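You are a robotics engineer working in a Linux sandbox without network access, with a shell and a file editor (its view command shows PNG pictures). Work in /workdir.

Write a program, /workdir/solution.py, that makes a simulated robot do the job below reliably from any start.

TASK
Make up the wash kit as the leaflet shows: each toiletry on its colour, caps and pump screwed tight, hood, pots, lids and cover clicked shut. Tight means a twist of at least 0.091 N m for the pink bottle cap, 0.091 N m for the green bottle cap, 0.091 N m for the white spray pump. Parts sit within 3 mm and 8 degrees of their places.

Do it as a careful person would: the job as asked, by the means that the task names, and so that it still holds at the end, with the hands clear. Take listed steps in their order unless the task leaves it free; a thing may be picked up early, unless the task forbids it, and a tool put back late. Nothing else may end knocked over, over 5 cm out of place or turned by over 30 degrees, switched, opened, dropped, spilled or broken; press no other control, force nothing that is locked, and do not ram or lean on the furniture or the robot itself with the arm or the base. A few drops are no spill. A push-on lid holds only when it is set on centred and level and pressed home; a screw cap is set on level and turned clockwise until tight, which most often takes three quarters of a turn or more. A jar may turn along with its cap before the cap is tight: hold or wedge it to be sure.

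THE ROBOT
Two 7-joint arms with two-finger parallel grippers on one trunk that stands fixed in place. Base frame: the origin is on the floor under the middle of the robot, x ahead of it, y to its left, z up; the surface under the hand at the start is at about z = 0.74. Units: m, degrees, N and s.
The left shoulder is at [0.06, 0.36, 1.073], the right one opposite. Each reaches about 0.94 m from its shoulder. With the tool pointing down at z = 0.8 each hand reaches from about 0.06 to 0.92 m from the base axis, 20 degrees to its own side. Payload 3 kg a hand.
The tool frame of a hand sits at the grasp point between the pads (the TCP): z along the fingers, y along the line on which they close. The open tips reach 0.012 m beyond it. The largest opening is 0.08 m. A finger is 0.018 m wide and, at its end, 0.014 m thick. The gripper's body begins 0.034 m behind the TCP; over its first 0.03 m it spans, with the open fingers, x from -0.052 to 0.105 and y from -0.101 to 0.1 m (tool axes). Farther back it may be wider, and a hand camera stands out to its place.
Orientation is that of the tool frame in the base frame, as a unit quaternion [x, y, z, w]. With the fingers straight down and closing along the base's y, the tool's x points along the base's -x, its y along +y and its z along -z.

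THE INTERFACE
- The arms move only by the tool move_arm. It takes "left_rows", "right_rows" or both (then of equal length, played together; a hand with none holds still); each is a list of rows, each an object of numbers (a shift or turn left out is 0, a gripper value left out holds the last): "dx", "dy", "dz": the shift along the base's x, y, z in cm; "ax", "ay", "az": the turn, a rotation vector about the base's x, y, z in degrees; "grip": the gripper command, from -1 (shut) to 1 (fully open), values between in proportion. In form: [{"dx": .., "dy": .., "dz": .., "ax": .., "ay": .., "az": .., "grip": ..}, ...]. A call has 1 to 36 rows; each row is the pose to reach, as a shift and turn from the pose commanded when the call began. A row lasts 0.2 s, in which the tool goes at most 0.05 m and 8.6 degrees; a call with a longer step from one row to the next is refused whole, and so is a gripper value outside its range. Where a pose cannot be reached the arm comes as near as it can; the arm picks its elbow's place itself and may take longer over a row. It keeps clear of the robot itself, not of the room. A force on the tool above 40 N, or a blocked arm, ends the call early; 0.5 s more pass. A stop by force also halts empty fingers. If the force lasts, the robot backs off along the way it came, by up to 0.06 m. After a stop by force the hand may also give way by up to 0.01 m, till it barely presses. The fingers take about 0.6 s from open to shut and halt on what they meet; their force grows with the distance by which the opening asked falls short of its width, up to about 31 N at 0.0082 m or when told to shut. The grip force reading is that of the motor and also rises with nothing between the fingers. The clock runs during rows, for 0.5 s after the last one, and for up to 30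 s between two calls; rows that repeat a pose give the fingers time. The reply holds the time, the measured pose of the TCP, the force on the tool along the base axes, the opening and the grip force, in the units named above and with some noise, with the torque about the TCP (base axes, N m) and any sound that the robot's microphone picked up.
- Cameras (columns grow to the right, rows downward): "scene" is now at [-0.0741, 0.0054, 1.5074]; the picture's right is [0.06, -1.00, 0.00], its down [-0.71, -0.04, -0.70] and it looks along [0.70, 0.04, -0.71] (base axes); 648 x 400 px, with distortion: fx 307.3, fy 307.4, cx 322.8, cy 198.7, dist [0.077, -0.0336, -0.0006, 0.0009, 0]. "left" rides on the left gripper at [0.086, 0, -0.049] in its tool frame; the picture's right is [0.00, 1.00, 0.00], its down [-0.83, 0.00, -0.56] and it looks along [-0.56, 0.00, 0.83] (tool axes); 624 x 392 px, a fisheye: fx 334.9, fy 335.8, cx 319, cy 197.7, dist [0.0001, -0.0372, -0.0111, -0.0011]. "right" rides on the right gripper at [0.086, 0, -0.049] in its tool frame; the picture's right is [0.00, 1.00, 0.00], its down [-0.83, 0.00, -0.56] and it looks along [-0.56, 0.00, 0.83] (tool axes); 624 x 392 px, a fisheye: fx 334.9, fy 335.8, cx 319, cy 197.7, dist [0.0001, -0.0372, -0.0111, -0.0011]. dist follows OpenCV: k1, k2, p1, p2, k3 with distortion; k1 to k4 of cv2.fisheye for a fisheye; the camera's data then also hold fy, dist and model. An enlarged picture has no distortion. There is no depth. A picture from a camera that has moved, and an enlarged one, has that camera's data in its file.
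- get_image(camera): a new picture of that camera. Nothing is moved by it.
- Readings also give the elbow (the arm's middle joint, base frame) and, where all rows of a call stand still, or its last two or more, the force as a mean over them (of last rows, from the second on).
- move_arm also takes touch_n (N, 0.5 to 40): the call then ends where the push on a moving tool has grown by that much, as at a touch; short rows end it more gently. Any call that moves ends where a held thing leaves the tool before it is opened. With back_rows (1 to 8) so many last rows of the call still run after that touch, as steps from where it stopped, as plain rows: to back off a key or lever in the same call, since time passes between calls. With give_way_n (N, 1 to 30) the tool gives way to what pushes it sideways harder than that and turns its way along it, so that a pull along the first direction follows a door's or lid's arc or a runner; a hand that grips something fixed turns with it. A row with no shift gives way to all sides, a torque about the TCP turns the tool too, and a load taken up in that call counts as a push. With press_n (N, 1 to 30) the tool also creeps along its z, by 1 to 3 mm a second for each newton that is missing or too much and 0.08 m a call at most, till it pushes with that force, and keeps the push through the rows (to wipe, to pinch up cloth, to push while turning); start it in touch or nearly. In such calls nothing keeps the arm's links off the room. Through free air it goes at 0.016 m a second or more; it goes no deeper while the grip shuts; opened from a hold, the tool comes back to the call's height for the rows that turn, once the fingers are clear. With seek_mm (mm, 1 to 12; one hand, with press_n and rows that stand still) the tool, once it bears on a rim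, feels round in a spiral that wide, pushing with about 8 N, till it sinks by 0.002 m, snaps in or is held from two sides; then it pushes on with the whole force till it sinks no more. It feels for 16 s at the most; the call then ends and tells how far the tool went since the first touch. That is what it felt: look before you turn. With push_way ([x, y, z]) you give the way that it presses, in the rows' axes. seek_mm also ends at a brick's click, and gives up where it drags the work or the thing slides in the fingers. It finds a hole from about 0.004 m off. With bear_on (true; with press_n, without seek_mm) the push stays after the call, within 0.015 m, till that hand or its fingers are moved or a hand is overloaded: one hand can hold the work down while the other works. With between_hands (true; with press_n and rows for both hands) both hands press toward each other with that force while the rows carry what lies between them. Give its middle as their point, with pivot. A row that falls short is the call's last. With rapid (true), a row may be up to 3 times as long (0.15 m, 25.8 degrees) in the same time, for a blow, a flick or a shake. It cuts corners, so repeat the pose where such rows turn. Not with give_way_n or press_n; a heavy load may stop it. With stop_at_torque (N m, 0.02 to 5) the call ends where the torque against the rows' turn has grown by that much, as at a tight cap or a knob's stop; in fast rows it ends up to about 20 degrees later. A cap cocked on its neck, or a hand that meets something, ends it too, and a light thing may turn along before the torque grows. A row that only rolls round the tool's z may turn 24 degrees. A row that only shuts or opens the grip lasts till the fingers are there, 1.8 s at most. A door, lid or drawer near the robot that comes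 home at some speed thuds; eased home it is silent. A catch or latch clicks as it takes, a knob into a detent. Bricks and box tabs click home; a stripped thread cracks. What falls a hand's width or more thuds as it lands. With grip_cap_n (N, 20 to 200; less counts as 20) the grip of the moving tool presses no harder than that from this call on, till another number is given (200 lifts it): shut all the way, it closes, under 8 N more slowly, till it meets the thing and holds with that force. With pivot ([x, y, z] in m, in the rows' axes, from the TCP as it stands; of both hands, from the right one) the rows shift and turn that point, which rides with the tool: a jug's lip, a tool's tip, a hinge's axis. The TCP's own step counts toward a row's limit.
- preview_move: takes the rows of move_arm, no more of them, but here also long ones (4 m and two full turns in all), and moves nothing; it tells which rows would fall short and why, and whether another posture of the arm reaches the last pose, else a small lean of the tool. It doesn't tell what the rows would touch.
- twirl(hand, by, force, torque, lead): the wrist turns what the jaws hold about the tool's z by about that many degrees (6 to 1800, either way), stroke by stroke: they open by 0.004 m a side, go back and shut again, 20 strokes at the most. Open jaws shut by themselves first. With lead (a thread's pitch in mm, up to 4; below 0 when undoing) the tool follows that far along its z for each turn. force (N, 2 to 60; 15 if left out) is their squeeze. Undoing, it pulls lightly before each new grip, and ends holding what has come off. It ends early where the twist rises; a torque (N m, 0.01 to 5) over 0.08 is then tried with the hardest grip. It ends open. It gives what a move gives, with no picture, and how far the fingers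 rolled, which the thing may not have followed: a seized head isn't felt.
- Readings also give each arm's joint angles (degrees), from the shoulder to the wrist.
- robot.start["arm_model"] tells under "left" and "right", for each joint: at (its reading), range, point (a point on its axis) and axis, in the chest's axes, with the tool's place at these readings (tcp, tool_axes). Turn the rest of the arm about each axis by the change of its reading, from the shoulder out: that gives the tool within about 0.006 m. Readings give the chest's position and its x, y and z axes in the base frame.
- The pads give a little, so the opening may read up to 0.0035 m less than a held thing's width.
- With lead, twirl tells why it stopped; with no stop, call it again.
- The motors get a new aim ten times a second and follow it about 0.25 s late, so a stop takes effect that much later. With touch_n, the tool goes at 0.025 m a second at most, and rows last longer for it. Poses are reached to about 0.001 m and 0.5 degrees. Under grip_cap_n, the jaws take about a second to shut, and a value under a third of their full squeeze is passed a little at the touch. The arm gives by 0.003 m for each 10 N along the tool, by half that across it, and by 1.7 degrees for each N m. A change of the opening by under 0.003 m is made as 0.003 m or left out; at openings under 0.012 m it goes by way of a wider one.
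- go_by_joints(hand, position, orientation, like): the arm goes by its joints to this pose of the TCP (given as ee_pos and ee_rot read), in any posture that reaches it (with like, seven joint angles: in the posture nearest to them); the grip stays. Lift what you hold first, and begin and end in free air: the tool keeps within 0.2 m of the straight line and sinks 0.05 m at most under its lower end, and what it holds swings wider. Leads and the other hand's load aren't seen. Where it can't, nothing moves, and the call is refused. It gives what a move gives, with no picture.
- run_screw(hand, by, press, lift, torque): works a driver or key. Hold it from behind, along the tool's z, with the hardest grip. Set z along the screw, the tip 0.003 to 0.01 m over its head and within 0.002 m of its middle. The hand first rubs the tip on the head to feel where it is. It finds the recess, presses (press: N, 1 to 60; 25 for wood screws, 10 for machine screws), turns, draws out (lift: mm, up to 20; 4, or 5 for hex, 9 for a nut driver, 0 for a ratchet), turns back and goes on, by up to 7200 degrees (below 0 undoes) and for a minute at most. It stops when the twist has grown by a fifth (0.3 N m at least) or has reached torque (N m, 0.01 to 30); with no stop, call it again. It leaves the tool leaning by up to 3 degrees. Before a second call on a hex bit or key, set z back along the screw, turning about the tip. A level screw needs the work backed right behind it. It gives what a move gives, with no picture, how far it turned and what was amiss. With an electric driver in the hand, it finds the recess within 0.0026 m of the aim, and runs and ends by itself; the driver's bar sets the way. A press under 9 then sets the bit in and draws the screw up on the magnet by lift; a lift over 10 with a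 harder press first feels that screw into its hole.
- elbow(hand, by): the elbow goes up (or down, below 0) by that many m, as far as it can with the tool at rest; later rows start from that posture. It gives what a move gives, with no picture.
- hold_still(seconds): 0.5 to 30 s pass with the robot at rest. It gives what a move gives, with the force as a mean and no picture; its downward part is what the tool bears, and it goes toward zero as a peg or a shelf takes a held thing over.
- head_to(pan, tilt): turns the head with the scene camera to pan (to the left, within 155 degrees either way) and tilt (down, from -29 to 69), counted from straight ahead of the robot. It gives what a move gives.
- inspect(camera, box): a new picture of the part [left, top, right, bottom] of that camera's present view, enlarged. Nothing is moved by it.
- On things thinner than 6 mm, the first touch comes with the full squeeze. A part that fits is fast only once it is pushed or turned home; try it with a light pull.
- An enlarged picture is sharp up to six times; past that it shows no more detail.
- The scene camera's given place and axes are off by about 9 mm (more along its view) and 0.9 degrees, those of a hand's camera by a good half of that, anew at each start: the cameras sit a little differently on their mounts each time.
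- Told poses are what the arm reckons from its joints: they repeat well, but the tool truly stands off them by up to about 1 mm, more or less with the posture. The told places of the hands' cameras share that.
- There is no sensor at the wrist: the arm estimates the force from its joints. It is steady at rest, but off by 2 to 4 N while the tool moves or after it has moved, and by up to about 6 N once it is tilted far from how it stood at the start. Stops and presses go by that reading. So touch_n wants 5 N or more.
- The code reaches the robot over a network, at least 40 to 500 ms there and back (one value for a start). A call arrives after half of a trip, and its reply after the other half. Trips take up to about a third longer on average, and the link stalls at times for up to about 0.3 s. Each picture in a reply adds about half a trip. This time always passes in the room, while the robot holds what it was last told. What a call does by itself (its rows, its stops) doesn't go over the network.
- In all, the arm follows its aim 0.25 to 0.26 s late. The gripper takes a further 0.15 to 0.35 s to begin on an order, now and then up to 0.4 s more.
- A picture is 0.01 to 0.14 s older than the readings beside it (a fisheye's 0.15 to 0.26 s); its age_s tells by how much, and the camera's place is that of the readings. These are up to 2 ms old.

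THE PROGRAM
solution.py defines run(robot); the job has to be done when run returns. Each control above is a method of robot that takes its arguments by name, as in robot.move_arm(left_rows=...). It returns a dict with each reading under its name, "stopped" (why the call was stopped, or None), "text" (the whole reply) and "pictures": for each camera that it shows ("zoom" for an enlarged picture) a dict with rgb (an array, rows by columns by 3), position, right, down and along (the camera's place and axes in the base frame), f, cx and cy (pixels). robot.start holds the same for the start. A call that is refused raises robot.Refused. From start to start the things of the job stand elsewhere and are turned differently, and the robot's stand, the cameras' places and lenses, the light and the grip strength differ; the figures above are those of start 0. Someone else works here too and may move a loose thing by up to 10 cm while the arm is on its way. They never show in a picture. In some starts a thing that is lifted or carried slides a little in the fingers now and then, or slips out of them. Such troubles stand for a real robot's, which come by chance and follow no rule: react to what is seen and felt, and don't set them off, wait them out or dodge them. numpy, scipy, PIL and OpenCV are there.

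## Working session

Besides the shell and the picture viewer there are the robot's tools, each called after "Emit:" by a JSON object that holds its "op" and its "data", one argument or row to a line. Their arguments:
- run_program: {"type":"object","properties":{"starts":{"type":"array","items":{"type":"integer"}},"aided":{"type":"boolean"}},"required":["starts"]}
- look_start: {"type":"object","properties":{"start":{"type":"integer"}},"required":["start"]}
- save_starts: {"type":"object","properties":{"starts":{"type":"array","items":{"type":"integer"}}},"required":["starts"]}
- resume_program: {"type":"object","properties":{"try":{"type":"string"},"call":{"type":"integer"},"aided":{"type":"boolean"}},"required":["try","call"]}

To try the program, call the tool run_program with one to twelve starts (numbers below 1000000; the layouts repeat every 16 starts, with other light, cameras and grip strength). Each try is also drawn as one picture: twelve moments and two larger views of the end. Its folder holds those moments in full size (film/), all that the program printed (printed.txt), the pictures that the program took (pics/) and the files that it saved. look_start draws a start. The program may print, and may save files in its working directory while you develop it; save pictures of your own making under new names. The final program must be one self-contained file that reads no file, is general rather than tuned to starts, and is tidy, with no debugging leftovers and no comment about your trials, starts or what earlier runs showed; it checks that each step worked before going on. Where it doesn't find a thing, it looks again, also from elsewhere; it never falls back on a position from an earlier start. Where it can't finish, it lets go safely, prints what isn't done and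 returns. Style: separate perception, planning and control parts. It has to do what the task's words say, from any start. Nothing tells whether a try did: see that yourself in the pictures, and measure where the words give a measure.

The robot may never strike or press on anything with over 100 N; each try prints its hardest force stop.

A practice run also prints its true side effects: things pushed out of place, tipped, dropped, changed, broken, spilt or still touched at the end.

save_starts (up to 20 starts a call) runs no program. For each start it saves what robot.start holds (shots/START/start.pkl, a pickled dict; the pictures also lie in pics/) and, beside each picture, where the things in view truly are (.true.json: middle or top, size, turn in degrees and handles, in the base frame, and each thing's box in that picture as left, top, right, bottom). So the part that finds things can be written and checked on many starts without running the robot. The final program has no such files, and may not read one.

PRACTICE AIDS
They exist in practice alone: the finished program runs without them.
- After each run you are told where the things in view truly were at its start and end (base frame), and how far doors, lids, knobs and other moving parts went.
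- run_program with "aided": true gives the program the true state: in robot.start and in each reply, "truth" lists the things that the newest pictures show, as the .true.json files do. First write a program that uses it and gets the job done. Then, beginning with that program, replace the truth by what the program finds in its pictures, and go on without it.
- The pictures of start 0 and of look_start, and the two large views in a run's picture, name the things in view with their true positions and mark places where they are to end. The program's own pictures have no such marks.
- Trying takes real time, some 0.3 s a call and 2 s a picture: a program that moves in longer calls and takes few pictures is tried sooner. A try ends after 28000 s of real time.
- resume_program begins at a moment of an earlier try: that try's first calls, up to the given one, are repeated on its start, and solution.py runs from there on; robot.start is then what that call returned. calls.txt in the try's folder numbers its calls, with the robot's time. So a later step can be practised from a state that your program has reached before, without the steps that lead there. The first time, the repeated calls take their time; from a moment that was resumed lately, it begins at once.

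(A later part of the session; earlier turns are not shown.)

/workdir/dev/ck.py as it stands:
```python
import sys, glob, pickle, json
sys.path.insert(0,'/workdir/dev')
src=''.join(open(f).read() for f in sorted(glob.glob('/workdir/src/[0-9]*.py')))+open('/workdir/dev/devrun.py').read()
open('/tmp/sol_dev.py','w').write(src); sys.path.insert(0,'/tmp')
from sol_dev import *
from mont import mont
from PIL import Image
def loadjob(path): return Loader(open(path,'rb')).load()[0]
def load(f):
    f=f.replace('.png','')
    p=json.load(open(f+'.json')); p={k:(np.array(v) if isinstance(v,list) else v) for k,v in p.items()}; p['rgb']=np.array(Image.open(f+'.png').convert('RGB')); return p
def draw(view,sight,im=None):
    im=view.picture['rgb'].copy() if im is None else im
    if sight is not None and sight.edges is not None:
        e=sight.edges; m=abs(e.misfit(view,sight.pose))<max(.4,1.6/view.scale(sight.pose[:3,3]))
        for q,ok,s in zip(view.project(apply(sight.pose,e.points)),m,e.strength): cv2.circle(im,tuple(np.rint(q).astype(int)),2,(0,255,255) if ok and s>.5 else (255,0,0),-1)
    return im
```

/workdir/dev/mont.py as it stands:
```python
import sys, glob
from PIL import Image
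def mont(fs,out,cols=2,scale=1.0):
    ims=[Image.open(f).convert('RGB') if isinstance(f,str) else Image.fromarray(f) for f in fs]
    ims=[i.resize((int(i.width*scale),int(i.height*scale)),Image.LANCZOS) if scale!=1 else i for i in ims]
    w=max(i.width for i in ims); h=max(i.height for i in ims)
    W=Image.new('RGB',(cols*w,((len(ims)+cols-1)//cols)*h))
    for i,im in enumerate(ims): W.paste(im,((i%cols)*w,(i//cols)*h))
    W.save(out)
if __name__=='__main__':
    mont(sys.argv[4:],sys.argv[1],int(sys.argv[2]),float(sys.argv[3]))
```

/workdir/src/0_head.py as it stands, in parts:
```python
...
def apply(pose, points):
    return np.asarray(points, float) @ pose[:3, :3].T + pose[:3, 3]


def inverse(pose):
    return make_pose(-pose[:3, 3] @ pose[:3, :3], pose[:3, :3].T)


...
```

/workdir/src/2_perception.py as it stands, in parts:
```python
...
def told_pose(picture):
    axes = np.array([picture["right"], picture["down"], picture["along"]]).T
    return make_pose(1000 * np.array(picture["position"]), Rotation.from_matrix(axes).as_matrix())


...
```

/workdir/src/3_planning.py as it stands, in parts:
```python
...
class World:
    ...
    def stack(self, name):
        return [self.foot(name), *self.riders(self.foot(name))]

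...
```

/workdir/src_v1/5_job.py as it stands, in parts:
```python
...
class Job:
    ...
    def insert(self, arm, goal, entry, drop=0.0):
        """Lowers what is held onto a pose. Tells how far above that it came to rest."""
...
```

```bash
cd /workdir; P=runs/034_start3/pics; python3 dev/mont.py pics/m.png 3 0.62 $P/002_zoom.png $P/005_zoom.png $P/007_zoom.png $P/009_zoom.png $P/000_scene.png runs/034_start3/fit0076.jpg; cut -c1-190 runs/034_start2/log.txt | grep -v "identified\|  over\|  saw case" | sed -n 231,400p
```

```text
#496   label blue bottle -89.00 ERR [-0.7 1.0] -1
#496   CHECK pump [0.4 0.0] -0.69
== step 11 done; resume ck12 at call 496; t 923 cpu 2
#498   saw pink bottle (699.5 55.3 742.3 y-88.3) 0.62 moved [-0.6 -0.4 -0.1] 0.00 ERR [-0.5 1.3] -2
#500   saw pink cap (552.6 -207.7 738.4 y-90.0) 0.99 moved [0.0 -0.4 -0.0] -0.00 ERR [-0.4 0.3] 
#501   plan pink cap right 0.58 take [15.0 -0.0 0.0] put [31.7 -0.0 0.0] at [0.0 0.0 19.0] drop 0.00
#503   saw pink cap (552.3 -207.6 738.6 y-90.0) 0.99 moved [-0.2 0.1 0.2] 0.00 ERR [-0.7 0.4] 
#506   took pink cap error [-0.0 0.2 0.1] 25.30 | w26.4 f[1.0 1.0 0.7] 
#507   in hand pink cap 1.00 [-0.2 0.0 -0.1] [0.0 -0.3 0.0]
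      true move pink bottle cap [553.0 -208.0 752.0] -> [700.0 54.0 855.0] tilt 0 yaw -46.0
#509   carried pink cap 0.99 [-0.0 0.0 3.2] [-0.0 -0.4 -0.0]
#509   SLID
#510   saw pink bottle (699.4 55.3 742.3 y-88.3) 0.63 moved [-0.1 0.0 -0.1] 0.00 ERR [-0.6 1.3] -2
      true move pink bottle cap [700.0 54.0 855.0] -> [700.0 55.0 841.0] tilt 0 yaw -46.0
      true move pink bottle cap [700.0 55.0 841.0] -> [700.0 55.0 824.0] tilt 0 yaw -46.0
#512   lowered [-0.1 0.6 5.8] [-0.0 -0.0 -0.1] | w26.4 f[0.2 2.2 0.9] touch
#520   turned 238.25 0 [1.5 -0.3 3.6] | w26.6 f[1.2 -0.2 19.5] 
#528   turned 476.24 0 [0.3 1.1 1.1] | w26.8 f[0.9 1.9 19.7] 
#536   turned 714.13 0 [0.9 1.2 0.1] | w26.8 f[1.7 3.4 18.6] 
#544   turned 741.54 1 [0.6 0.3 0.2] | w26.6 f[-1.4 -0.2 5.2] twist
#546   turned 753.59 2 [0.6 2.1 -0.3] | w26.6 f[-0.5 1.6 1.7] twist
#551   saw pink cap (699.3 56.0 805.5 y-88.6) 0.86 moved [-1.1 -0.0 0.1] -0.00 ERR [-0.7 1.0] 
#551   label pink bottle -119.00 ERR [-0.7 1.0] 1
#551   CHECK pink cap [-1.0 -2.8] -30.44
#552   plan pink cap right 0.15 take [16.0 -0.0 0.0] put [46.4 -0.0 0.0] at [0.0 0.0 19.0] drop 0.00
#554   saw pink cap (699.6 56.2 805.8 y-119.0) 0.96 moved [0.4 0.2 0.4] -0.00 ERR [-0.4 1.2] 
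#557   took pink cap error [-0.5 0.6 -0.3] 25.10 | w26.4 f[0.6 2.5 -0.2] 
#558   in hand pink cap 0.95 [0.6 0.0 -0.1] [0.0 -0.3 0.0]
#565   shifted [0.3 0.2 0.4] | w26.4 f[0.6 1.8 3.4] 
#568   saw pink cap (702.3 55.4 805.5 y-88.6) 0.89 moved [0.4 0.3 0.1] -0.00 ERR [-0.7 1.4] 
#568   label pink bottle -89.00 ERR [-0.7 1.4] 0
#568   CHECK pink cap [-0.3 0.4] -0.41
== step 12 done; resume ck13 at call 568; t 1073 cpu 1
#570   saw green bottle (701.2 2.3 742.5 y-88.6) 0.70 moved [-0.4 -0.5 0.1] -0.00 ERR [-0.8 0.3] -12
#572   saw green cap (611.3 -166.8 738.4 y-90.0) 1.00 moved [0.3 -0.3 -0.1] 0.00 ERR [0.3 1.2] 
#573   plan green cap right 0.03 take [15.0 -0.0 0.0] put [31.4 -0.0 0.0] at [0.0 0.0 19.0] drop 0.00
#575   saw green cap (611.0 -166.7 738.5 y-90.0) 1.00 moved [-0.3 0.1 0.1] -0.00 ERR [0.0 1.3] 
#578   took green cap error [-0.2 -0.3 0.7] 26.60 | w27.2 f[1.9 1.9 2.6] 
#579   in hand green cap 0.98 [0.3 -0.0 0.0] [0.0 -0.1 -0.0]
      true move green bottle cap [611.0 -168.0 752.0] -> [702.0 2.0 859.0] tilt 0 yaw -40.0
#581   carried green cap 0.99 [-0.1 -0.0 0.1] [-0.0 -0.4 0.0]
#582   saw green bottle (700.9 2.5 742.4 y-88.6) 0.79 moved [-0.2 0.2 0.0] -0.00 ERR [-1.1 0.5] -12
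      true move green bottle cap [702.0 2.0 859.0] -> [702.0 2.0 842.0] tilt 0 yaw -40.0
      true move green bottle cap [702.0 2.0 841.0] -> [702.0 2.0 824.0] tilt 0 yaw -40.0
#585   lowered [0.2 0.5 6.0] [0.1 -0.1 -0.1] | w27.2 f[0.7 1.5 1.7] touch
#587   turned 69.97 0 [0.8 0.5 4.7] | w27.2 f[-0.3 0.6 19.0] 
#595   turned 139.64 1 [0.9 -0.0 4.0] | w26.8 f[1.0 0.5 0.8] twist
#597   turned 306.91 0 [1.6 1.0 2.5] | w26.8 f[0.5 1.9 18.2] 
#605   turned 544.94 0 [1.8 0.2 0.8] | w27.2 f[-0.1 1.3 18.8] 
#613   turned 594.82 1 [0.6 0.5 0.6] | w26.8 f[0.1 2.5 3.2] twist
#615   turned 723.69 1 [1.7 1.8 -0.2] | w26.8 f[0.9 2.1 1.5] twist
#617   turned 735.19 2 [1.9 0.9 -0.3] | w26.8 f[-1.2 1.9 0.9] twist
#622   saw green cap (700.7 3.8 805.5 y-88.7) 0.90 moved [-0.7 1.2 0.1] -0.00 ERR [-0.3 0.8] 
#622   label green bottle -90.00 ERR [-0.3 0.8] 0
#622   CHECK green cap [-2.7 -2.9] -1.33
#623   plan green cap right 0.03 take [30.0 -0.0 0.0] put [31.3 -0.0 0.0] at [0.0 0.0 19.0] drop 0.00
#625   saw green cap (701.0 4.1 805.8 y-90.0) 0.96 moved [0.3 0.3 0.3] 0.00 ERR [0.0 1.1] 
#628   took green cap error [-0.9 0.0 -1.0] 24.50 | w26.4 f[2.2 1.1 0.9] 
#629   in hand green cap 0.95 [0.4 -0.0 -0.3] [0.0 -0.4 -0.0]
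#632   shifted [0.0 0.4 0.3] | w26.4 f[0.6 0.7 1.2] 
#635   saw green cap (703.7 1.7 805.5 y-88.6) 0.90 moved [-0.1 0.2 0.1] 0.00 ERR [-0.3 0.7] 
#635   label green bottle -88.00 ERR [-0.3 0.7] 0
#635   CHECK green cap [-0.3 -0.1] 0.64
== step 13 done; resume ck14 at call 635; t 1208 cpu 1
#637   saw pump (704.9 -53.0 751.9 y-89.3) 1.00 moved [-0.2 -0.0 -0.1] 0.00 ERR [-0.1 1.0] 
#639   saw hood (618.8 -300.5 738.3 y-90.0) 1.00 moved [0.1 0.2 -0.2] -0.00
#640   plan hood right 0.10 take [-0.0 -0.0 -0.0] put [31.4 -0.0 0.0] at [0.0 0.0 20.0] drop 0.00
#642   saw hood (618.9 -300.5 738.3 y-90.0) 1.00 moved [0.1 -0.1 -0.1] -0.00
#645   took hood error [-0.3 0.3 0.2] 16.70 | w22.4 f[0.7 0.7 1.3] 
#646   in hand hood 0.99 [0.2 0.0 -0.3] [0.0 -0.2 -0.0]
#648   carried hood 0.90 [-0.1 0.0 0.1] [-0.0 -0.3 0.0]
#649   saw pump (705.2 -53.7 751.8 y-89.3) 0.99 moved [0.4 -0.8 -0.1] 0.00 ERR [0.2 0.3] 
#651   lowered [0.3 0.7 3.7] [-0.1 0.1 -0.0] | w22.4 f[0.8 2.1 0.3] touch
#652   urged [0.6 0.1 1.2] | w22.4 f[-0.4 2.2 9.7] 
#653   pressed 8 [0.8 -0.1 1.3] | w22.4 f[-0.3 2.4 8.1] 
      #654 heard: snap
#654   pressed 14 [0.7 0.2 0.2] | w22.4 f[0.6 2.4 13.9] 
#659   saw hood (705.4 -53.6 820.2 y-88.6) 1.00 moved [0.3 0.2 -0.1] 0.00
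#659   label blue bottle -89.00 ERR [0.4 0.4] -1
#659   CHECK hood [1.0 0.4] -0.38
== step 14 done; resume ck15 at call 659; t 1244 cpu 1
#663   saw soap holder (573.3 247.9 738.3 y-81.2) 0.99 moved [-0.3 1.8 -0.1] -0.10 ERR [0.3 0.9] -0
#664   plan soap holder right 4.77 take [-171.2 -15.0 0.0] put [-178.7 -15.0 0.0] at [-0.3 0.0 24.9] drop 11
#666   saw soap holder (573.6 247.3 738.8 y-81.1) 1.00 moved [0.3 -0.6 0.4] 0.12 ERR [0.6 0.3] -0
#669   took soap holder error [0.1 -0.3 -0.2] 16.60 | w40.0 f[1.1 1.0 1.3] 
#670   in hand soap holder 0.99 [0.4 0.0 0.1] [-0.0 -0.4 0.1]
      true move yellow soap holder [573.0 247.0 748.0] -> [649.0 0.0 792.0] tilt 0 yaw -89.0
#672   carried soap holder 0.86 [0.0 -0.0 -0.1] [-0.0 -0.1 -0.1]
      true move yellow soap holder [649.0 0.0 792.0] -> [649.0 0.0 775.0] tilt 0 yaw -89.0
      true move yellow soap holder [649.0 0.0 775.0] -> [649.0 0.0 763.0] tilt 0 yaw -89.0
#675   lowered [0.0 -0.1 11.7] [0.0 0.1 -0.0] | w40.0 f[0.1 2.8 1.9] 
      true move yellow soap holder [649.0 0.0 763.0] -> [649.0 0.0 752.0] tilt 0 yaw -89.0
#678   saw soap holder (648.8 0.9 742.5 y-88.3) 0.94 moved [-0.8 0.8 0.0] 0.25 ERR [-0.2 0.9] 1
#678   CHECK soap holder [-0.8 -0.8] 0.25
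== step 15 done; resume ck16 at call 678; t 1280 cpu 1
#682   saw orange pot (572.6 167.3 738.4 y-90.0) 1.00 moved [-0.5 1.0 0.0] -0.00 ERR [-0.4 0.3] 
#683   plan orange pot right 1.86 take [45.0 -0.0 0.0] put [166.3 -0.0 0.0] at [0.0 0.0 28.0] drop 6
      true move orange cream pot [573.0 167.0 753.0] -> [605.0 220.0 753.0] tilt 0 yaw -95.0
#685   saw orange pot (572.2 166.9 738.3 y-90.0) 0.04 moved [-0.4 -0.4 -0.1] -0.00 ERR [-32.8 -53.1] 
#685 TROUBLE the orange pot is not where it was | w57.0 f[0.6 0.9 -0.2] 
#688   search orange pot
#692   saw orange pot (604.1 219.6 739.3 y-90.0) 1.00 moved [-0.7 0.1 0.1] 0.00 ERR [-0.9 -0.4] 
#693   plan orange pot left 2.59 take [-15.0 -0.0 0.0] put [166.2 -0.0 0.0] at [0.0 0.0 28.0] drop 6
#695   saw orange pot (604.4 219.8 739.4 y-90.0) 1.00 moved [0.2 0.2 0.2] 0.00 ERR [-0.6 -0.2] 
#698   took orange pot error [-0.0 -0.1 -0.4] 6.80 | w41.2 f[0.7 0.0 1.7] 
#699   in hand orange pot 0.99 [-0.2 -0.2 0.5] [-0.0 0.0 0.0]
      true move orange cream pot [605.0 219.0 753.0] -> [648.0 52.0 798.0] tilt 0 yaw 87.0
#701   carried orange pot 0.77 [-0.1 -0.0 0.0] [-0.0 -0.1 -0.0]
      true move orange cream pot [648.0 52.0 798.0] -> [648.0 52.0 780.0] tilt 0 yaw 87.0
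      true move orange cream pot [648.0 52.0 781.0] -> [648.0 52.0 764.0] tilt 0 yaw 87.0
#709   lowered [0.2 -0.5 6.1] [-0.1 -0.2 -0.0] | w41.2 f[0.5 -0.7 3.2] 
      true move orange cream pot [648.0 52.0 764.0] -> [648.0 52.0 757.0] tilt 0 yaw 87.0
#712   saw orange pot (647.8 51.5 743.3 y-88.8) 0.97 moved [-0.7 -0.9 0.1] -0.00 ERR [-0.2 -0.5] 
#712   CHECK orange pot [1.2 -0.6] 0.00
== step 16 done; resume ck17 at call 712; t 1342 cpu 5
#716   saw tube (603.0 416.4 739.2 y-90.7) 0.75 moved [-1.0 -0.5 0.0] 6.84 ERR [0.0 -0.6] 0
#717   plan tube left 0.75 take [-90.7 -0.0 0.0] put [-88.8 -0.0 0.0] at [0.0 0.0 96.0] drop 0.00
#719   saw tube (603.4 416.5 739.2 y-90.7) 0.51 moved [0.3 0.1 -0.0] 0.02 ERR [0.4 -0.5] 0
#722   took tube error [-0.3 -0.2 -0.1] 27.10 | w0.0 f[-0.9 -0.5 1.3] 
#723   in hand tube 0.60 [1.0 0.7 0.1] [0.0 0.0 -0.0]
      true move small black tube [603.0 417.0 785.0] -> [650.0 -56.0 828.0] tilt 0 yaw -89.0
#725   carried tube 1.00 [-0.1 -0.0 0.1] [0.0 0.4 -0.0]
      true move small black tube [650.0 -56.0 828.0] -> [650.0 -55.0 811.0] tilt 0 yaw -89.0
      true move small black tube [650.0 -55.0 811.0] -> [651.0 -55.0 789.0] tilt 0 yaw -89.0
#729   lowered [0.2 -0.1 -0.0] [-0.0 -0.2 -0.0] | w0.0 f[-0.4 0.3 2.6] touch
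#732   saw tube (650.9 -56.0 743.2 y-85.8) 0.77 moved [-0.6 -3.3 -0.0] 2.95 ERR [-0.1 -1.0] 3
#732   CHECK tube [0.7 -0.2] 2.95
== step 17 done; resume ck18 at call 732; t 1375 cpu 1
#734   saw soap holder (649.0 -0.1 743.5 y-89.0) 1.00 moved [-1.4 0.5 0.3] -0.50 ERR [-0.0 -0.1] -0
#736   saw soap (600.3 346.4 739.6 y-92.1) 1.00 moved [-0.3 0.1 0.4] 0.49 ERR [-0.7 -0.6] -0
#737   plan soap left 6.88 take [-92.1 15.0 0.0] put [1.0 15.0 0.0] at [-15.7 0.0 23.9] drop 10
#739   saw soap (600.7 347.2 739.1 y-92.1) 1.00 moved [0.4 0.8 -0.1] 0.01 ERR [-0.3 0.2] -0
#742   took soap error [0.2 0.2 -0.2] 16.10 | w31.8 f[-0.5 0.3 1.2] 
#743   in hand soap 0.78 [-1.4 -0.2 0.8] [0.0 1.1 -0.0]
      true move small soap cake [601.0 347.0 751.0] -> [647.0 0.0 790.0] tilt 2 yaw 1.0
#745   carried soap 0.85 [-0.2 -0.1 0.6] [-0.0 3.4 -0.0]
#745   SLID
#746   saw soap holder (650.0 -0.3 743.8 y-88.6) 0.71 moved [1.0 -0.2 0.6] 0.43 ERR [1.0 -0.3] 0
      true move small soap cake [647.0 0.0 791.0] -> [647.0 0.0 774.0] tilt 2 yaw 1.0
      true move small soap cake [647.0 0.0 774.0] -> [647.0 0.0 766.0] tilt 2 yaw 1.0
#748   lowered [0.0 0.1 10.1] [-0.0 0.0 0.1] | w31.8 f[0.8 1.3 2.2] 
      true move small soap cake [647.0 0.0 766.0] -> [648.0 1.0 758.0] tilt 0 yaw 1.0
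#751   saw soap (649.6 0.6 745.4 y-88.2) 0.98 moved [-1.6 1.0 0.2] 0.41 ERR [1.6 -0.4] 1
#751   CHECK soap [-1.8 -0.3] 0.59
== step 18 done; resume ck19 at call 751; t 1406 cpu 2
#753   saw orange pot (652.0 40.7 743.3 y-88.8) 0.47 moved [1.1 -1.8 0.0] 0.00 ERR [4.0 -11.3] 
#755   saw orange pot (651.8 41.8 743.2 y-88.8) 0.45 moved [0.9 -0.7 0.0] 0.00 ERR [3.8 -10.2] 
#757   saw orange pot (649.3 48.7 743.2 y-88.8) 0.54 moved [-1.6 6.2 -0.0] 0.00 ERR [1.3 -3.3] 
#759   saw purple pot (668.3 398.4 739.2 y-90.0) 0.95 moved [-1.4 0.1 0.0] 0.00
#760   plan purple pot left 2.33 take [-60.0 15.0 0.0] put [-43.8 15.0 -0.0] at [0.3 0.0 23.9] drop 0.00
#762   saw purple pot (668.0 398.6 738.8 y-90.0) 0.97 moved [-0.3 0.2 -0.5] 0.00
#765   took purple pot error [0.2 0.1 0.3] 9.90 | w41.6 f[0.1 -1.3 3.8] 
#766   in hand purple pot 0.88 [-0.6 -0.2 0.6] [-0.0 0.3 0.0]
#768   carried purple pot 0.95 [0.9 0.0 -0.7] [-0.0 -0.4 0.0]
#769   saw orange pot (647.9 51.8 743.0 y-88.8) 0.84 moved [-1.4 3.1 -0.2] 0.00 ERR [-0.1 -0.2] 
#771   lowered [0.6 -0.8 0.8] [-0.0 0.1 -0.1] | w42.6 f[-0.9 0.6 0.7] touch
#772   pressed 8 [0.1 0.4 0.4] | w42.6 f[-0.5 -0.9 8.6] 
#773   pressed 14 [0.2 0.4 0.3] | w42.6 f[-0.5 -0.2 13.8] 
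#774   pressed 19 [0.6 0.0 0.1] | w42.8 f[-1.4 0.3 18.7] 
      #775 heard: snap
#775   pressed 23 [-1.0 0.8 -8.6] | w42.8 f[-0.6 -1.2 17.2] 
#780   saw purple pot (651.3 47.3 763.5 y-88.8) 0.50 moved [0.0 5.1 0.0] 0.00
#782   saw purple pot (657.7 21.4 763.5 y-88.9) 0.37 moved [1.3 -6.9 -0.0] 0.00
#784   saw purple pot (664.3 8.1 763.5 y-88.7) 0.33 moved [1.0 -4.0 -0.0] 0.00
#784 TROUBLE the purple pot is not where it was | w49.8 f[-1.6 -1.0 0.9] 
#786   search purple pot
#788   saw purple pot (671.2 6.4 763.5 y-90.1) 0.30 moved [2.2 -4.1 0.0] 0.00
#790   saw purple pot (673.1 12.4 763.5 y-90.1) 0.26 moved [4.1 1.9 0.0] 0.00
      true move green bottle cap [704.0 1.0 819.0] -> [706.0 -5.0 820.0] tilt 4 yaw -52.0
#792   saw purple pot (669.4 12.2 763.5 y-90.1) 0.34 moved [0.4 1.7 -0.0] 0.00
```

View /workdir/pics/m.png

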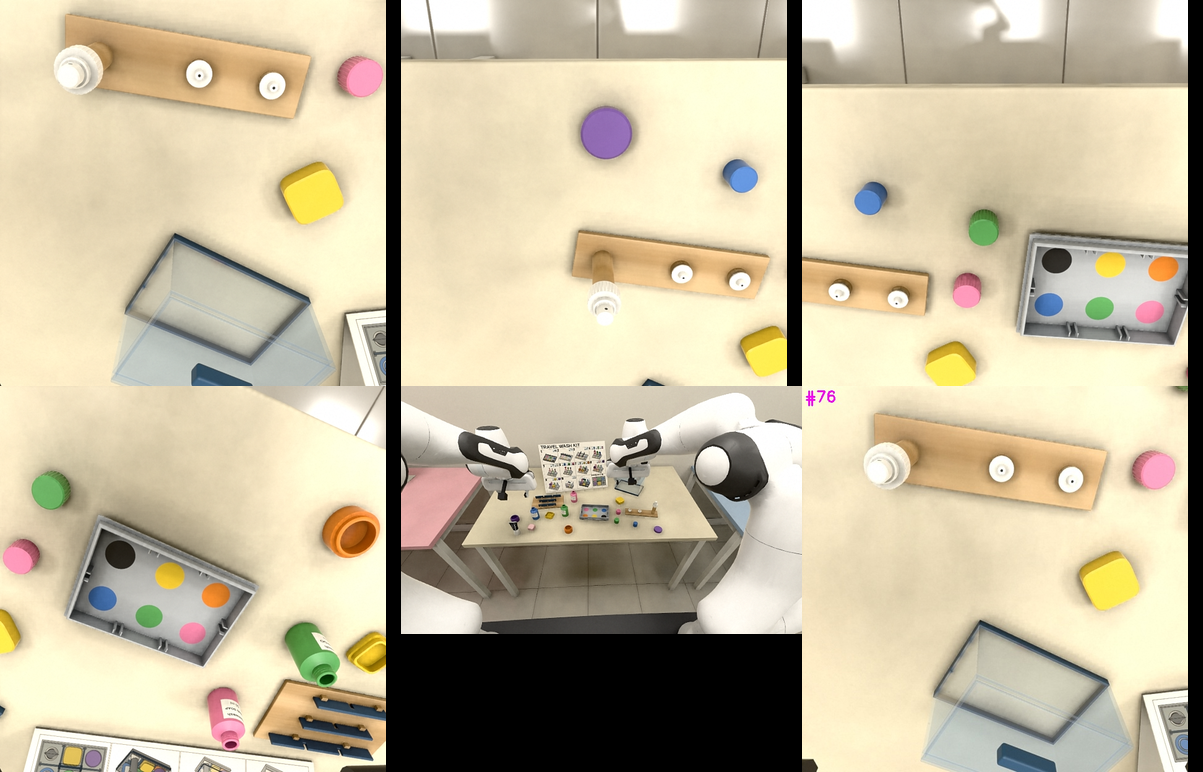

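```bash
cd /workdir; grep "saw case" runs/034_start2/log.txt | cut -c1-150 | tail -22; R=runs/034_start2; python3 dev/mont.py pics/m.png 3 0.62 $R/fit0712c.jpg $R/fit0726c.jpg $R/fit0732c.jpg $R/fit0751c.jpg $R/fit0780c.jpg $R/fit0780.jpg
```

```text
#551   saw case (676.4 0.4 738.4 y-88.6) 1.00 moved [0.8 0.8 -0.1] -0.25 ERR [0.4 1.4] 0
#568   saw case (676.2 0.4 738.4 y-88.6) 1.00 moved [-0.2 0.0 -0.0] -0.02 ERR [0.2 1.4] 0
#622   saw case (676.7 0.6 738.3 y-88.7) 1.00 moved [0.5 0.2 -0.1] -0.08 ERR [-0.3 0.6] 0
#635   saw case (676.8 0.8 738.4 y-88.6) 1.00 moved [0.1 0.2 0.0] 0.03 ERR [-0.2 0.8] 0
#659   saw case (676.6 0.7 738.4 y-88.6) 1.00 moved [-0.1 -0.1 -0.0] 0.02 ERR [-0.4 0.7] 0
#661   saw case (676.7 0.9 738.5 y-88.7) 1.00 moved [0.1 0.2 0.1] -0.04 ERR [-0.3 0.9] 0
#673   saw case (677.1 0.5 738.7 y-88.6) 1.00 moved [0.4 -0.3 0.3] 0.11 ERR [0.1 0.5] 0
#678   saw case (676.6 0.8 738.4 y-88.6) 1.00 moved [-0.5 0.2 0.0] -0.04 ERR [-0.4 0.8] 0
#680   saw case (676.7 0.8 738.5 y-88.7) 1.00 moved [0.1 -0.0 0.0] -0.06 ERR [-0.3 0.8] 0
#690   saw case (677.1 -0.6 739.4 y-88.8) 1.00 moved [0.3 -1.4 0.2] -0.12 ERR [0.1 -0.6] 0
#702   saw case (677.1 -0.7 739.2 y-88.7) 1.00 moved [0.0 -0.1 -0.0] 0.10 ERR [0.1 -0.7] 0
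#712   saw case (676.5 -0.7 739.2 y-88.8) 1.00 moved [-0.6 -0.0 -0.0] -0.11 ERR [-0.5 -0.7] 0
#714   saw case (676.8 -0.8 739.1 y-88.8) 1.00 moved [0.3 -0.1 -0.2] -0.02 ERR [-0.2 -0.8] 0
#726   saw case (676.5 -0.2 739.1 y-88.7) 1.00 moved [-0.3 0.5 -0.1] 0.14 ERR [-0.5 -0.2] 0
#732   saw case (676.9 -0.7 739.2 y-88.8) 0.98 moved [0.4 -0.5 -0.0] -0.12 ERR [-0.1 -0.7] 0
#751   saw case (676.9 -0.6 739.3 y-88.8) 0.96 moved [-0.1 0.1 0.1] -0.02 ERR [-0.1 -0.6] 0
#780   saw case (677.1 -0.6 739.2 y-88.8) 0.91 moved [0.3 0.1 -0.1] -0.02 ERR [0.1 -0.6] 0
#782   saw case (677.3 -0.2 739.0 y-88.9) 0.80 moved [0.1 0.4 -0.2] -0.05 ERR [0.3 -0.2] 0
#784   saw case (677.1 -0.3 739.1 y-88.7) 0.52 moved [-0.2 -0.1 -0.1] 0.13 ERR [0.1 -0.3] 0
#788   saw case (676.8 -0.4 739.2 y-88.8) 0.61 moved [-0.2 -0.1 -0.0] -0.06 ERR [-0.2 -0.4] 0
#790   saw case (677.6 -3.5 739.2 y-90.0) 0.40 moved [0.8 -3.1 0.0] -1.22 ERR [0.6 -3.5] -1
#792   saw case (671.5 1.4 739.2 y-86.4) 0.41 moved [-5.3 1.8 0.0] 2.39 ERR [-5.5 1.4] 3
```

View /workdir/pics/m.png

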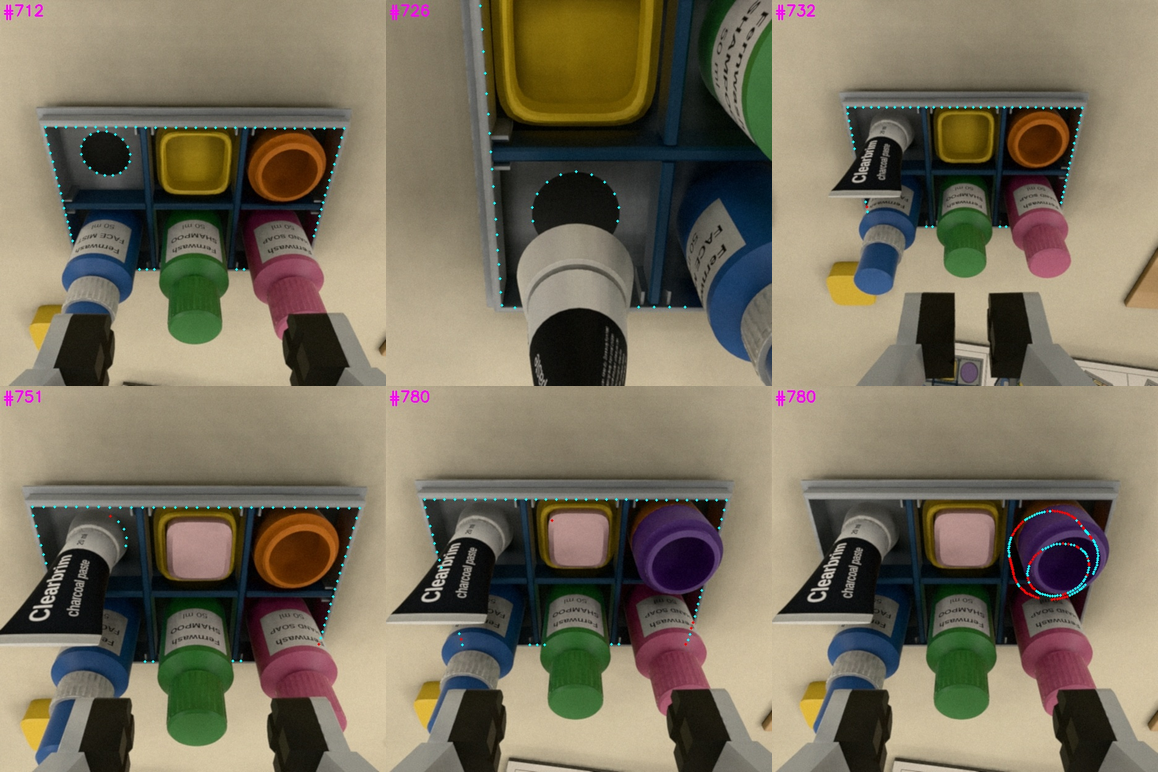

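```bash
cd /workdir; cat > /tmp/c.py <<'E'
import sys; sys.path.insert(0,'/workdir/dev')
from ck import *
ims=[]
for s in range(16):
    p=load(f'shots/{s}/pics/000_scene.png')
    # rectify onto table plane
    xs=np.arange(1100,480,-2.); ys=np.arange(560,-560,-2.)
    P=np.stack([*np.meshgrid(xs,ys,indexing='ij'),np.full((len(xs),len(ys)),742.)],-1).reshape(-1,3)
    L=apply(inverse(told_pose(p)),P)
    K=np.array([[p['f'],0,p['cx']],[0,p.get('fy',p['f']),p['cy']],[0,0,1]])
    uv=cv2.projectPoints(L,np.zeros(3),np.zeros(3),K,np.array(p['dist'],float))[0].reshape(len(xs),len(ys),2).astype(np.float32)
    im=cv2.remap(p['rgb'],uv[...,0],uv[...,1],cv2.INTER_CUBIC)
    for r in (800,850,900):
        for sg in (1,-1): cv2.circle(im,(int((560-360*sg)/2),int((1100-60)/2)),r//2,(255,0,0),1)
    cv2.putText(im,str(s),(5,25),0,.8,(255,0,255),2)
    ims.append(im[:, 230:])
mont(ims,'pics/m.png',4,1.0)
E
python3 /tmp/c.py
```

```text
(no output)
```

View /workdir/pics/m.png

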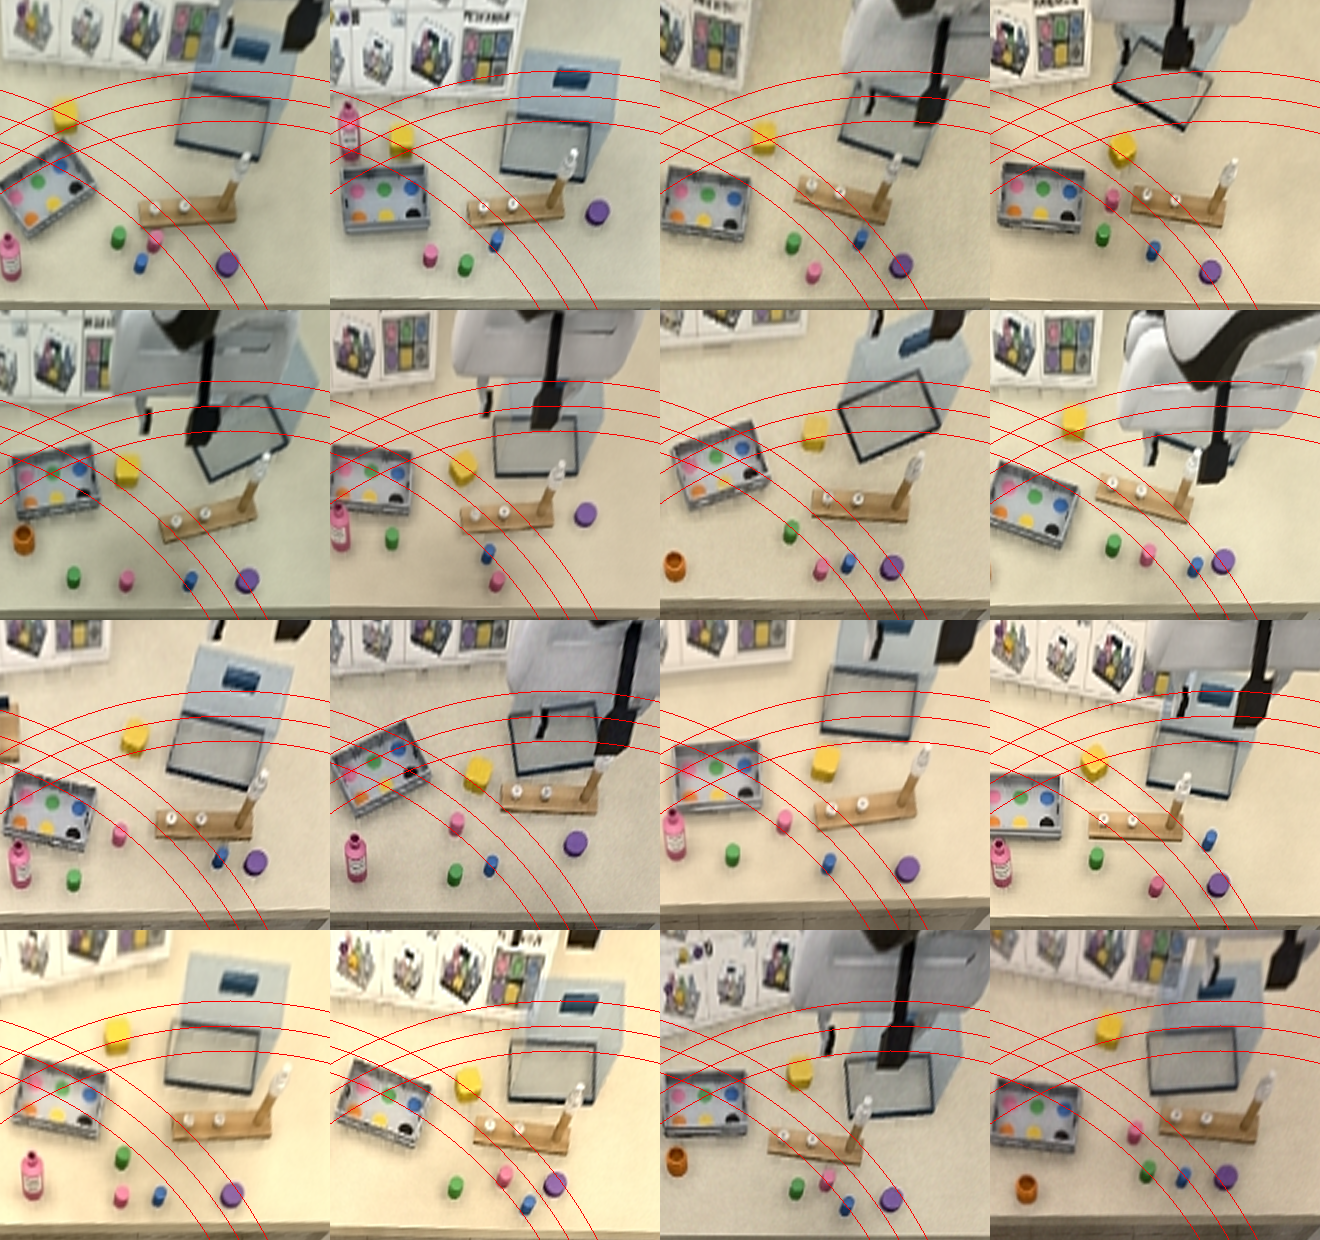

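```bash
cd /workdir; R=runs/034_start2; python3 dev/mont.py pics/m.png 4 0.6 $R/fit0086.jpg $R/fit0088.jpg $R/fit0105.jpg $R/fit0107.jpg $R/fit0139.jpg $R/fit0141.jpg $R/fit0341.jpg $R/fit0343.jpg $R/fit0420.jpg $R/fit0422.jpg $R/fit0743.jpg $R/fit0745.jpg
```

```text
(no output)
```

View /workdir/pics/m.png

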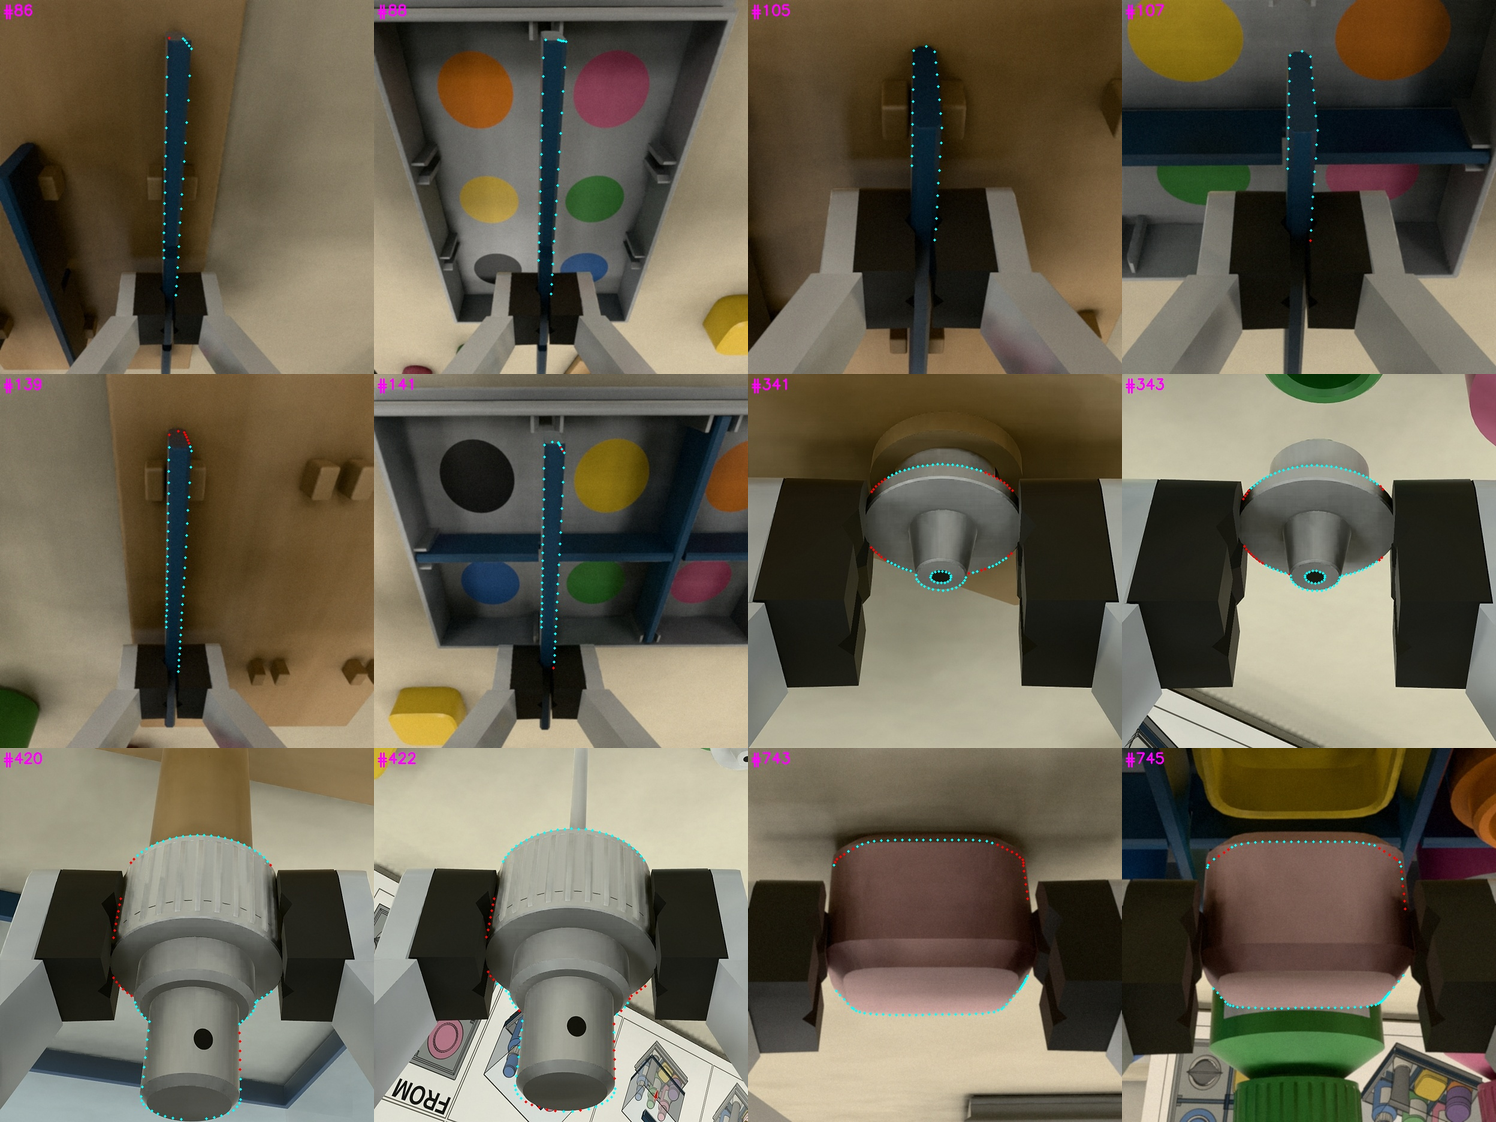

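```bash
cd /workdir; R=runs/034_start2; python3 dev/mont.py pics/m.png 3 0.8 $R/fit0098.jpg $R/fit0079.jpg $R/fit0094.jpg $R/fit0716.jpg $R/fit0719.jpg $R/fit0498.jpg
```

```text
(no output)
```

View /workdir/pics/m.png

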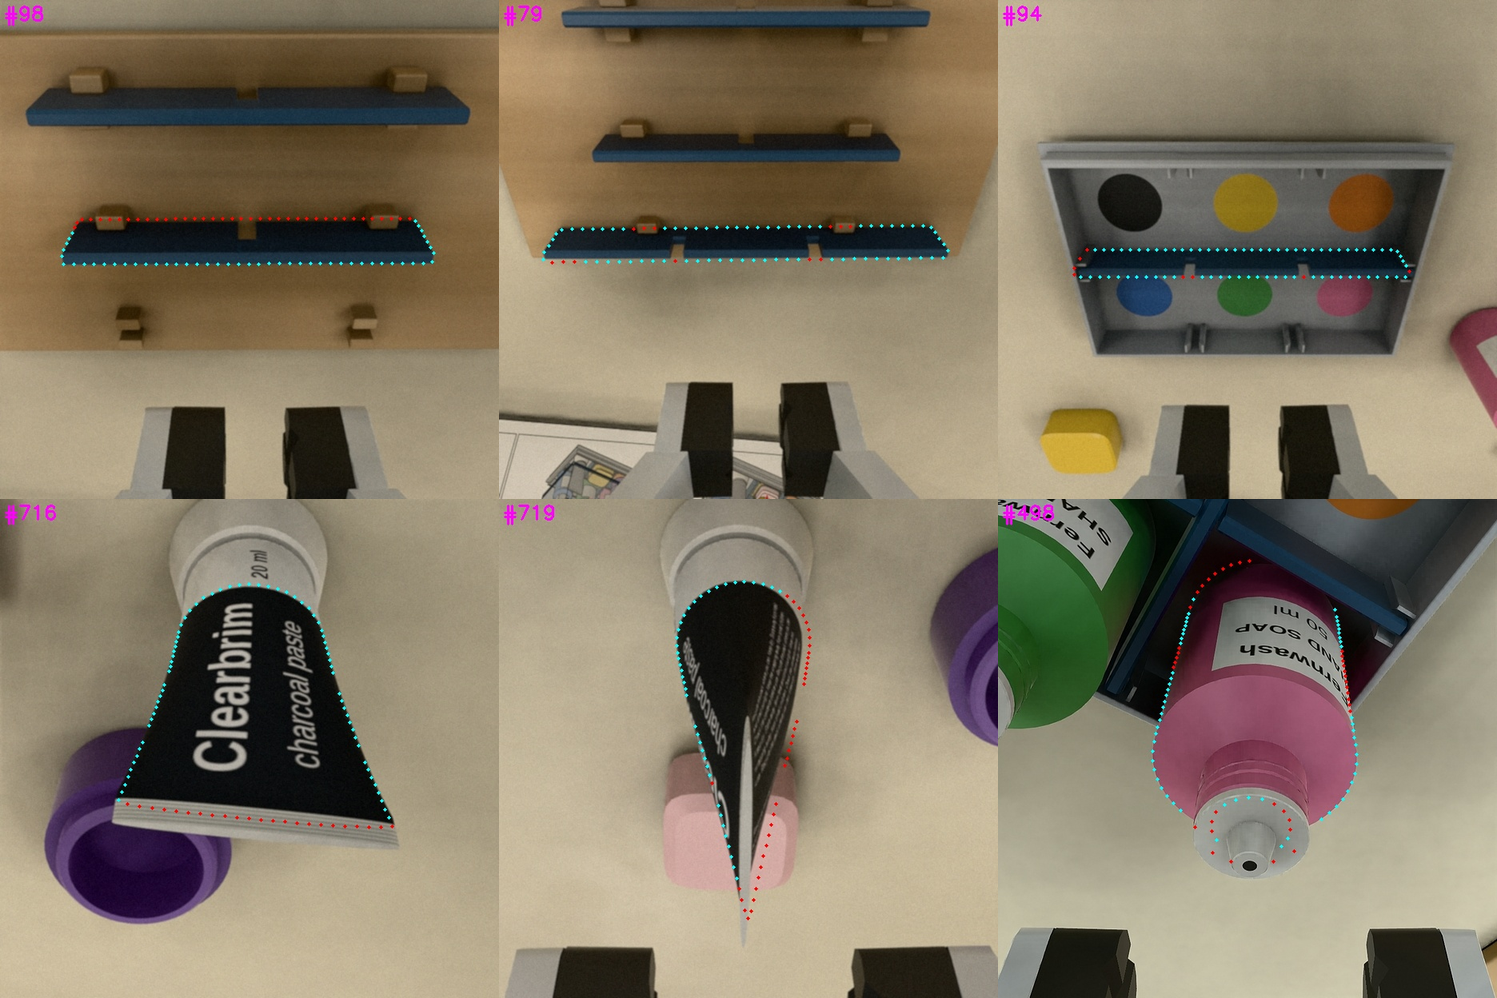

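```bash
cd /workdir; cat runs/034_start2/pics/098_zoom.json; sed -n 96,99p runs/034_start2/calls.txt | cut -c1-200; grep -c . runs/034_start1/log.txt; tail -5 runs/034_start1/log.txt
```

```text
96 210.5 s inspect
97 214.1 s move_arm
98 214.3 s inspect
99 214.9 s preview_move
300
    view = self.lookout.measure(arm, name)
  File "solution.py", line 1347, in measure
    raise Missing(lost[0])
<run_path>.Missing: the second nozzle is not where it was
cat: runs/034_start2/pics/098_zoom.json: No such file or directory
```

```bash
cd /workdir; ls runs/034_start2/pics | grep json | tr '\n' ' ' | cut -c1-1500; echo; grep inspect runs/034_start2/calls.txt | head -40 | tr '\n' ';'; cat runs/034_start2/pics/$(ls runs/034_start2/pics | grep zoom.json | sed -n 30p)
```

```text
000_left.json 000_right.json 000_scene.json 002_zoom.json 005_zoom.json 007_zoom.json 010_zoom.json 012_zoom.json 015_zoom.json 017_zoom.json 020_zoom.json 022_zoom.json 025_zoom.json 027_zoom.json 030_zoom.json 034_zoom.json 037_zoom.json 039_zoom.json 042_zoom.json 044_zoom.json 047_zoom.json 049_zoom.json 052_zoom.json 054_zoom.json 057_zoom.json 059_zoom.json 062_zoom.json 073_zoom.json 076_zoom.json 085_zoom.json 088_zoom.json 096_zoom.json 099_zoom.json 102_zoom.json 106_zoom.json 109_zoom.json 110_zoom.json 116_zoom.json 118_zoom.json 120_zoom.json 123_zoom.json 128_zoom.json 130_zoom.json 131_zoom.json 143_zoom.json 145_zoom.json 148_zoom.json 156_zoom.json 158_zoom.json 162_zoom.json 166_zoom.json 168_zoom.json 169_zoom.json 208_zoom.json 210_zoom.json 213_zoom.json 218_zoom.json 220_zoom.json 221_zoom.json 263_zoom.json 266_zoom.json 269_zoom.json 273_zoom.json 275_zoom.json 276_zoom.json 282_zoom.json 284_zoom.json 286_zoom.json 289_zoom.json 293_zoom.json 295_zoom.json 296_zoom.json 301_zoom.json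 304_zoom.json 306_zoom.json 309_zoom.json 313_zoom.json 315_zoom.json 316_zoom.json 321_zoom.json 324_zoom.json 326_zoom.json 329_zoom.json 333_zoom.json 335_zoom.json 336_zoom.json 347_zoom.json 350_zoom.json 352_zoom.json 355_zoom.json 359_zoom.json 361_zoom.json 363_zoom.json 371_zoom.json 373_zoom.json 375_zoom.json 378_zoom.json 382_zoom.json 384_zoom.json 385_zoom.json 424_zoom.json 426_zoom.json 428_zoom.json 431_zoom.json 436_zoom.json 438_zoom.json 439_zoom.json 

2 2.8 s inspect;4 5.9 s inspect;6 8.9 s inspect;8 11.8 s inspect;10 15.8 s inspect;12 19.0 s inspect;14 22.2 s inspect;16 25.2 s inspect;18 28.8 s inspect;20 32.6 s inspect;22 36.5 s inspect;24 39.7 s inspect;27 54.6 s inspect;29 57.8 s inspect;31 60.9 s inspect;33 63.7 s inspect;35 67.7 s inspect;37 70.9 s inspect;39 74.1 s inspect;41 77.1 s inspect;43 80.7 s inspect;45 84.5 s inspect;47 88.3 s inspect;49 91.6 s inspect;57 146.7 s inspect;60 149.4 s inspect;67 161.2 s inspect;70 165.9 s inspect;77 178.7 s inspect;79 182.2 s inspect;82 186.6 s inspect;86 191.3 s inspect;88 196.2 s inspect;89 196.6 s inspect;94 208.5 s inspect;96 210.5 s inspect;98 214.3 s inspect;101 218.7 s inspect;105 223.1 s inspect;107 228.8 s inspect;{"position": [0.7453, 0.2964, 0.8998], "right": [0.0895, 0.996, -0.0007], "down": [0.8229, -0.0735, 0.5635], "along": [0.5611, -0.0509, -0.8261], "f": 529.2, "cx": 305.3, "cy": 313.1, "age_s": 0.186}
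```

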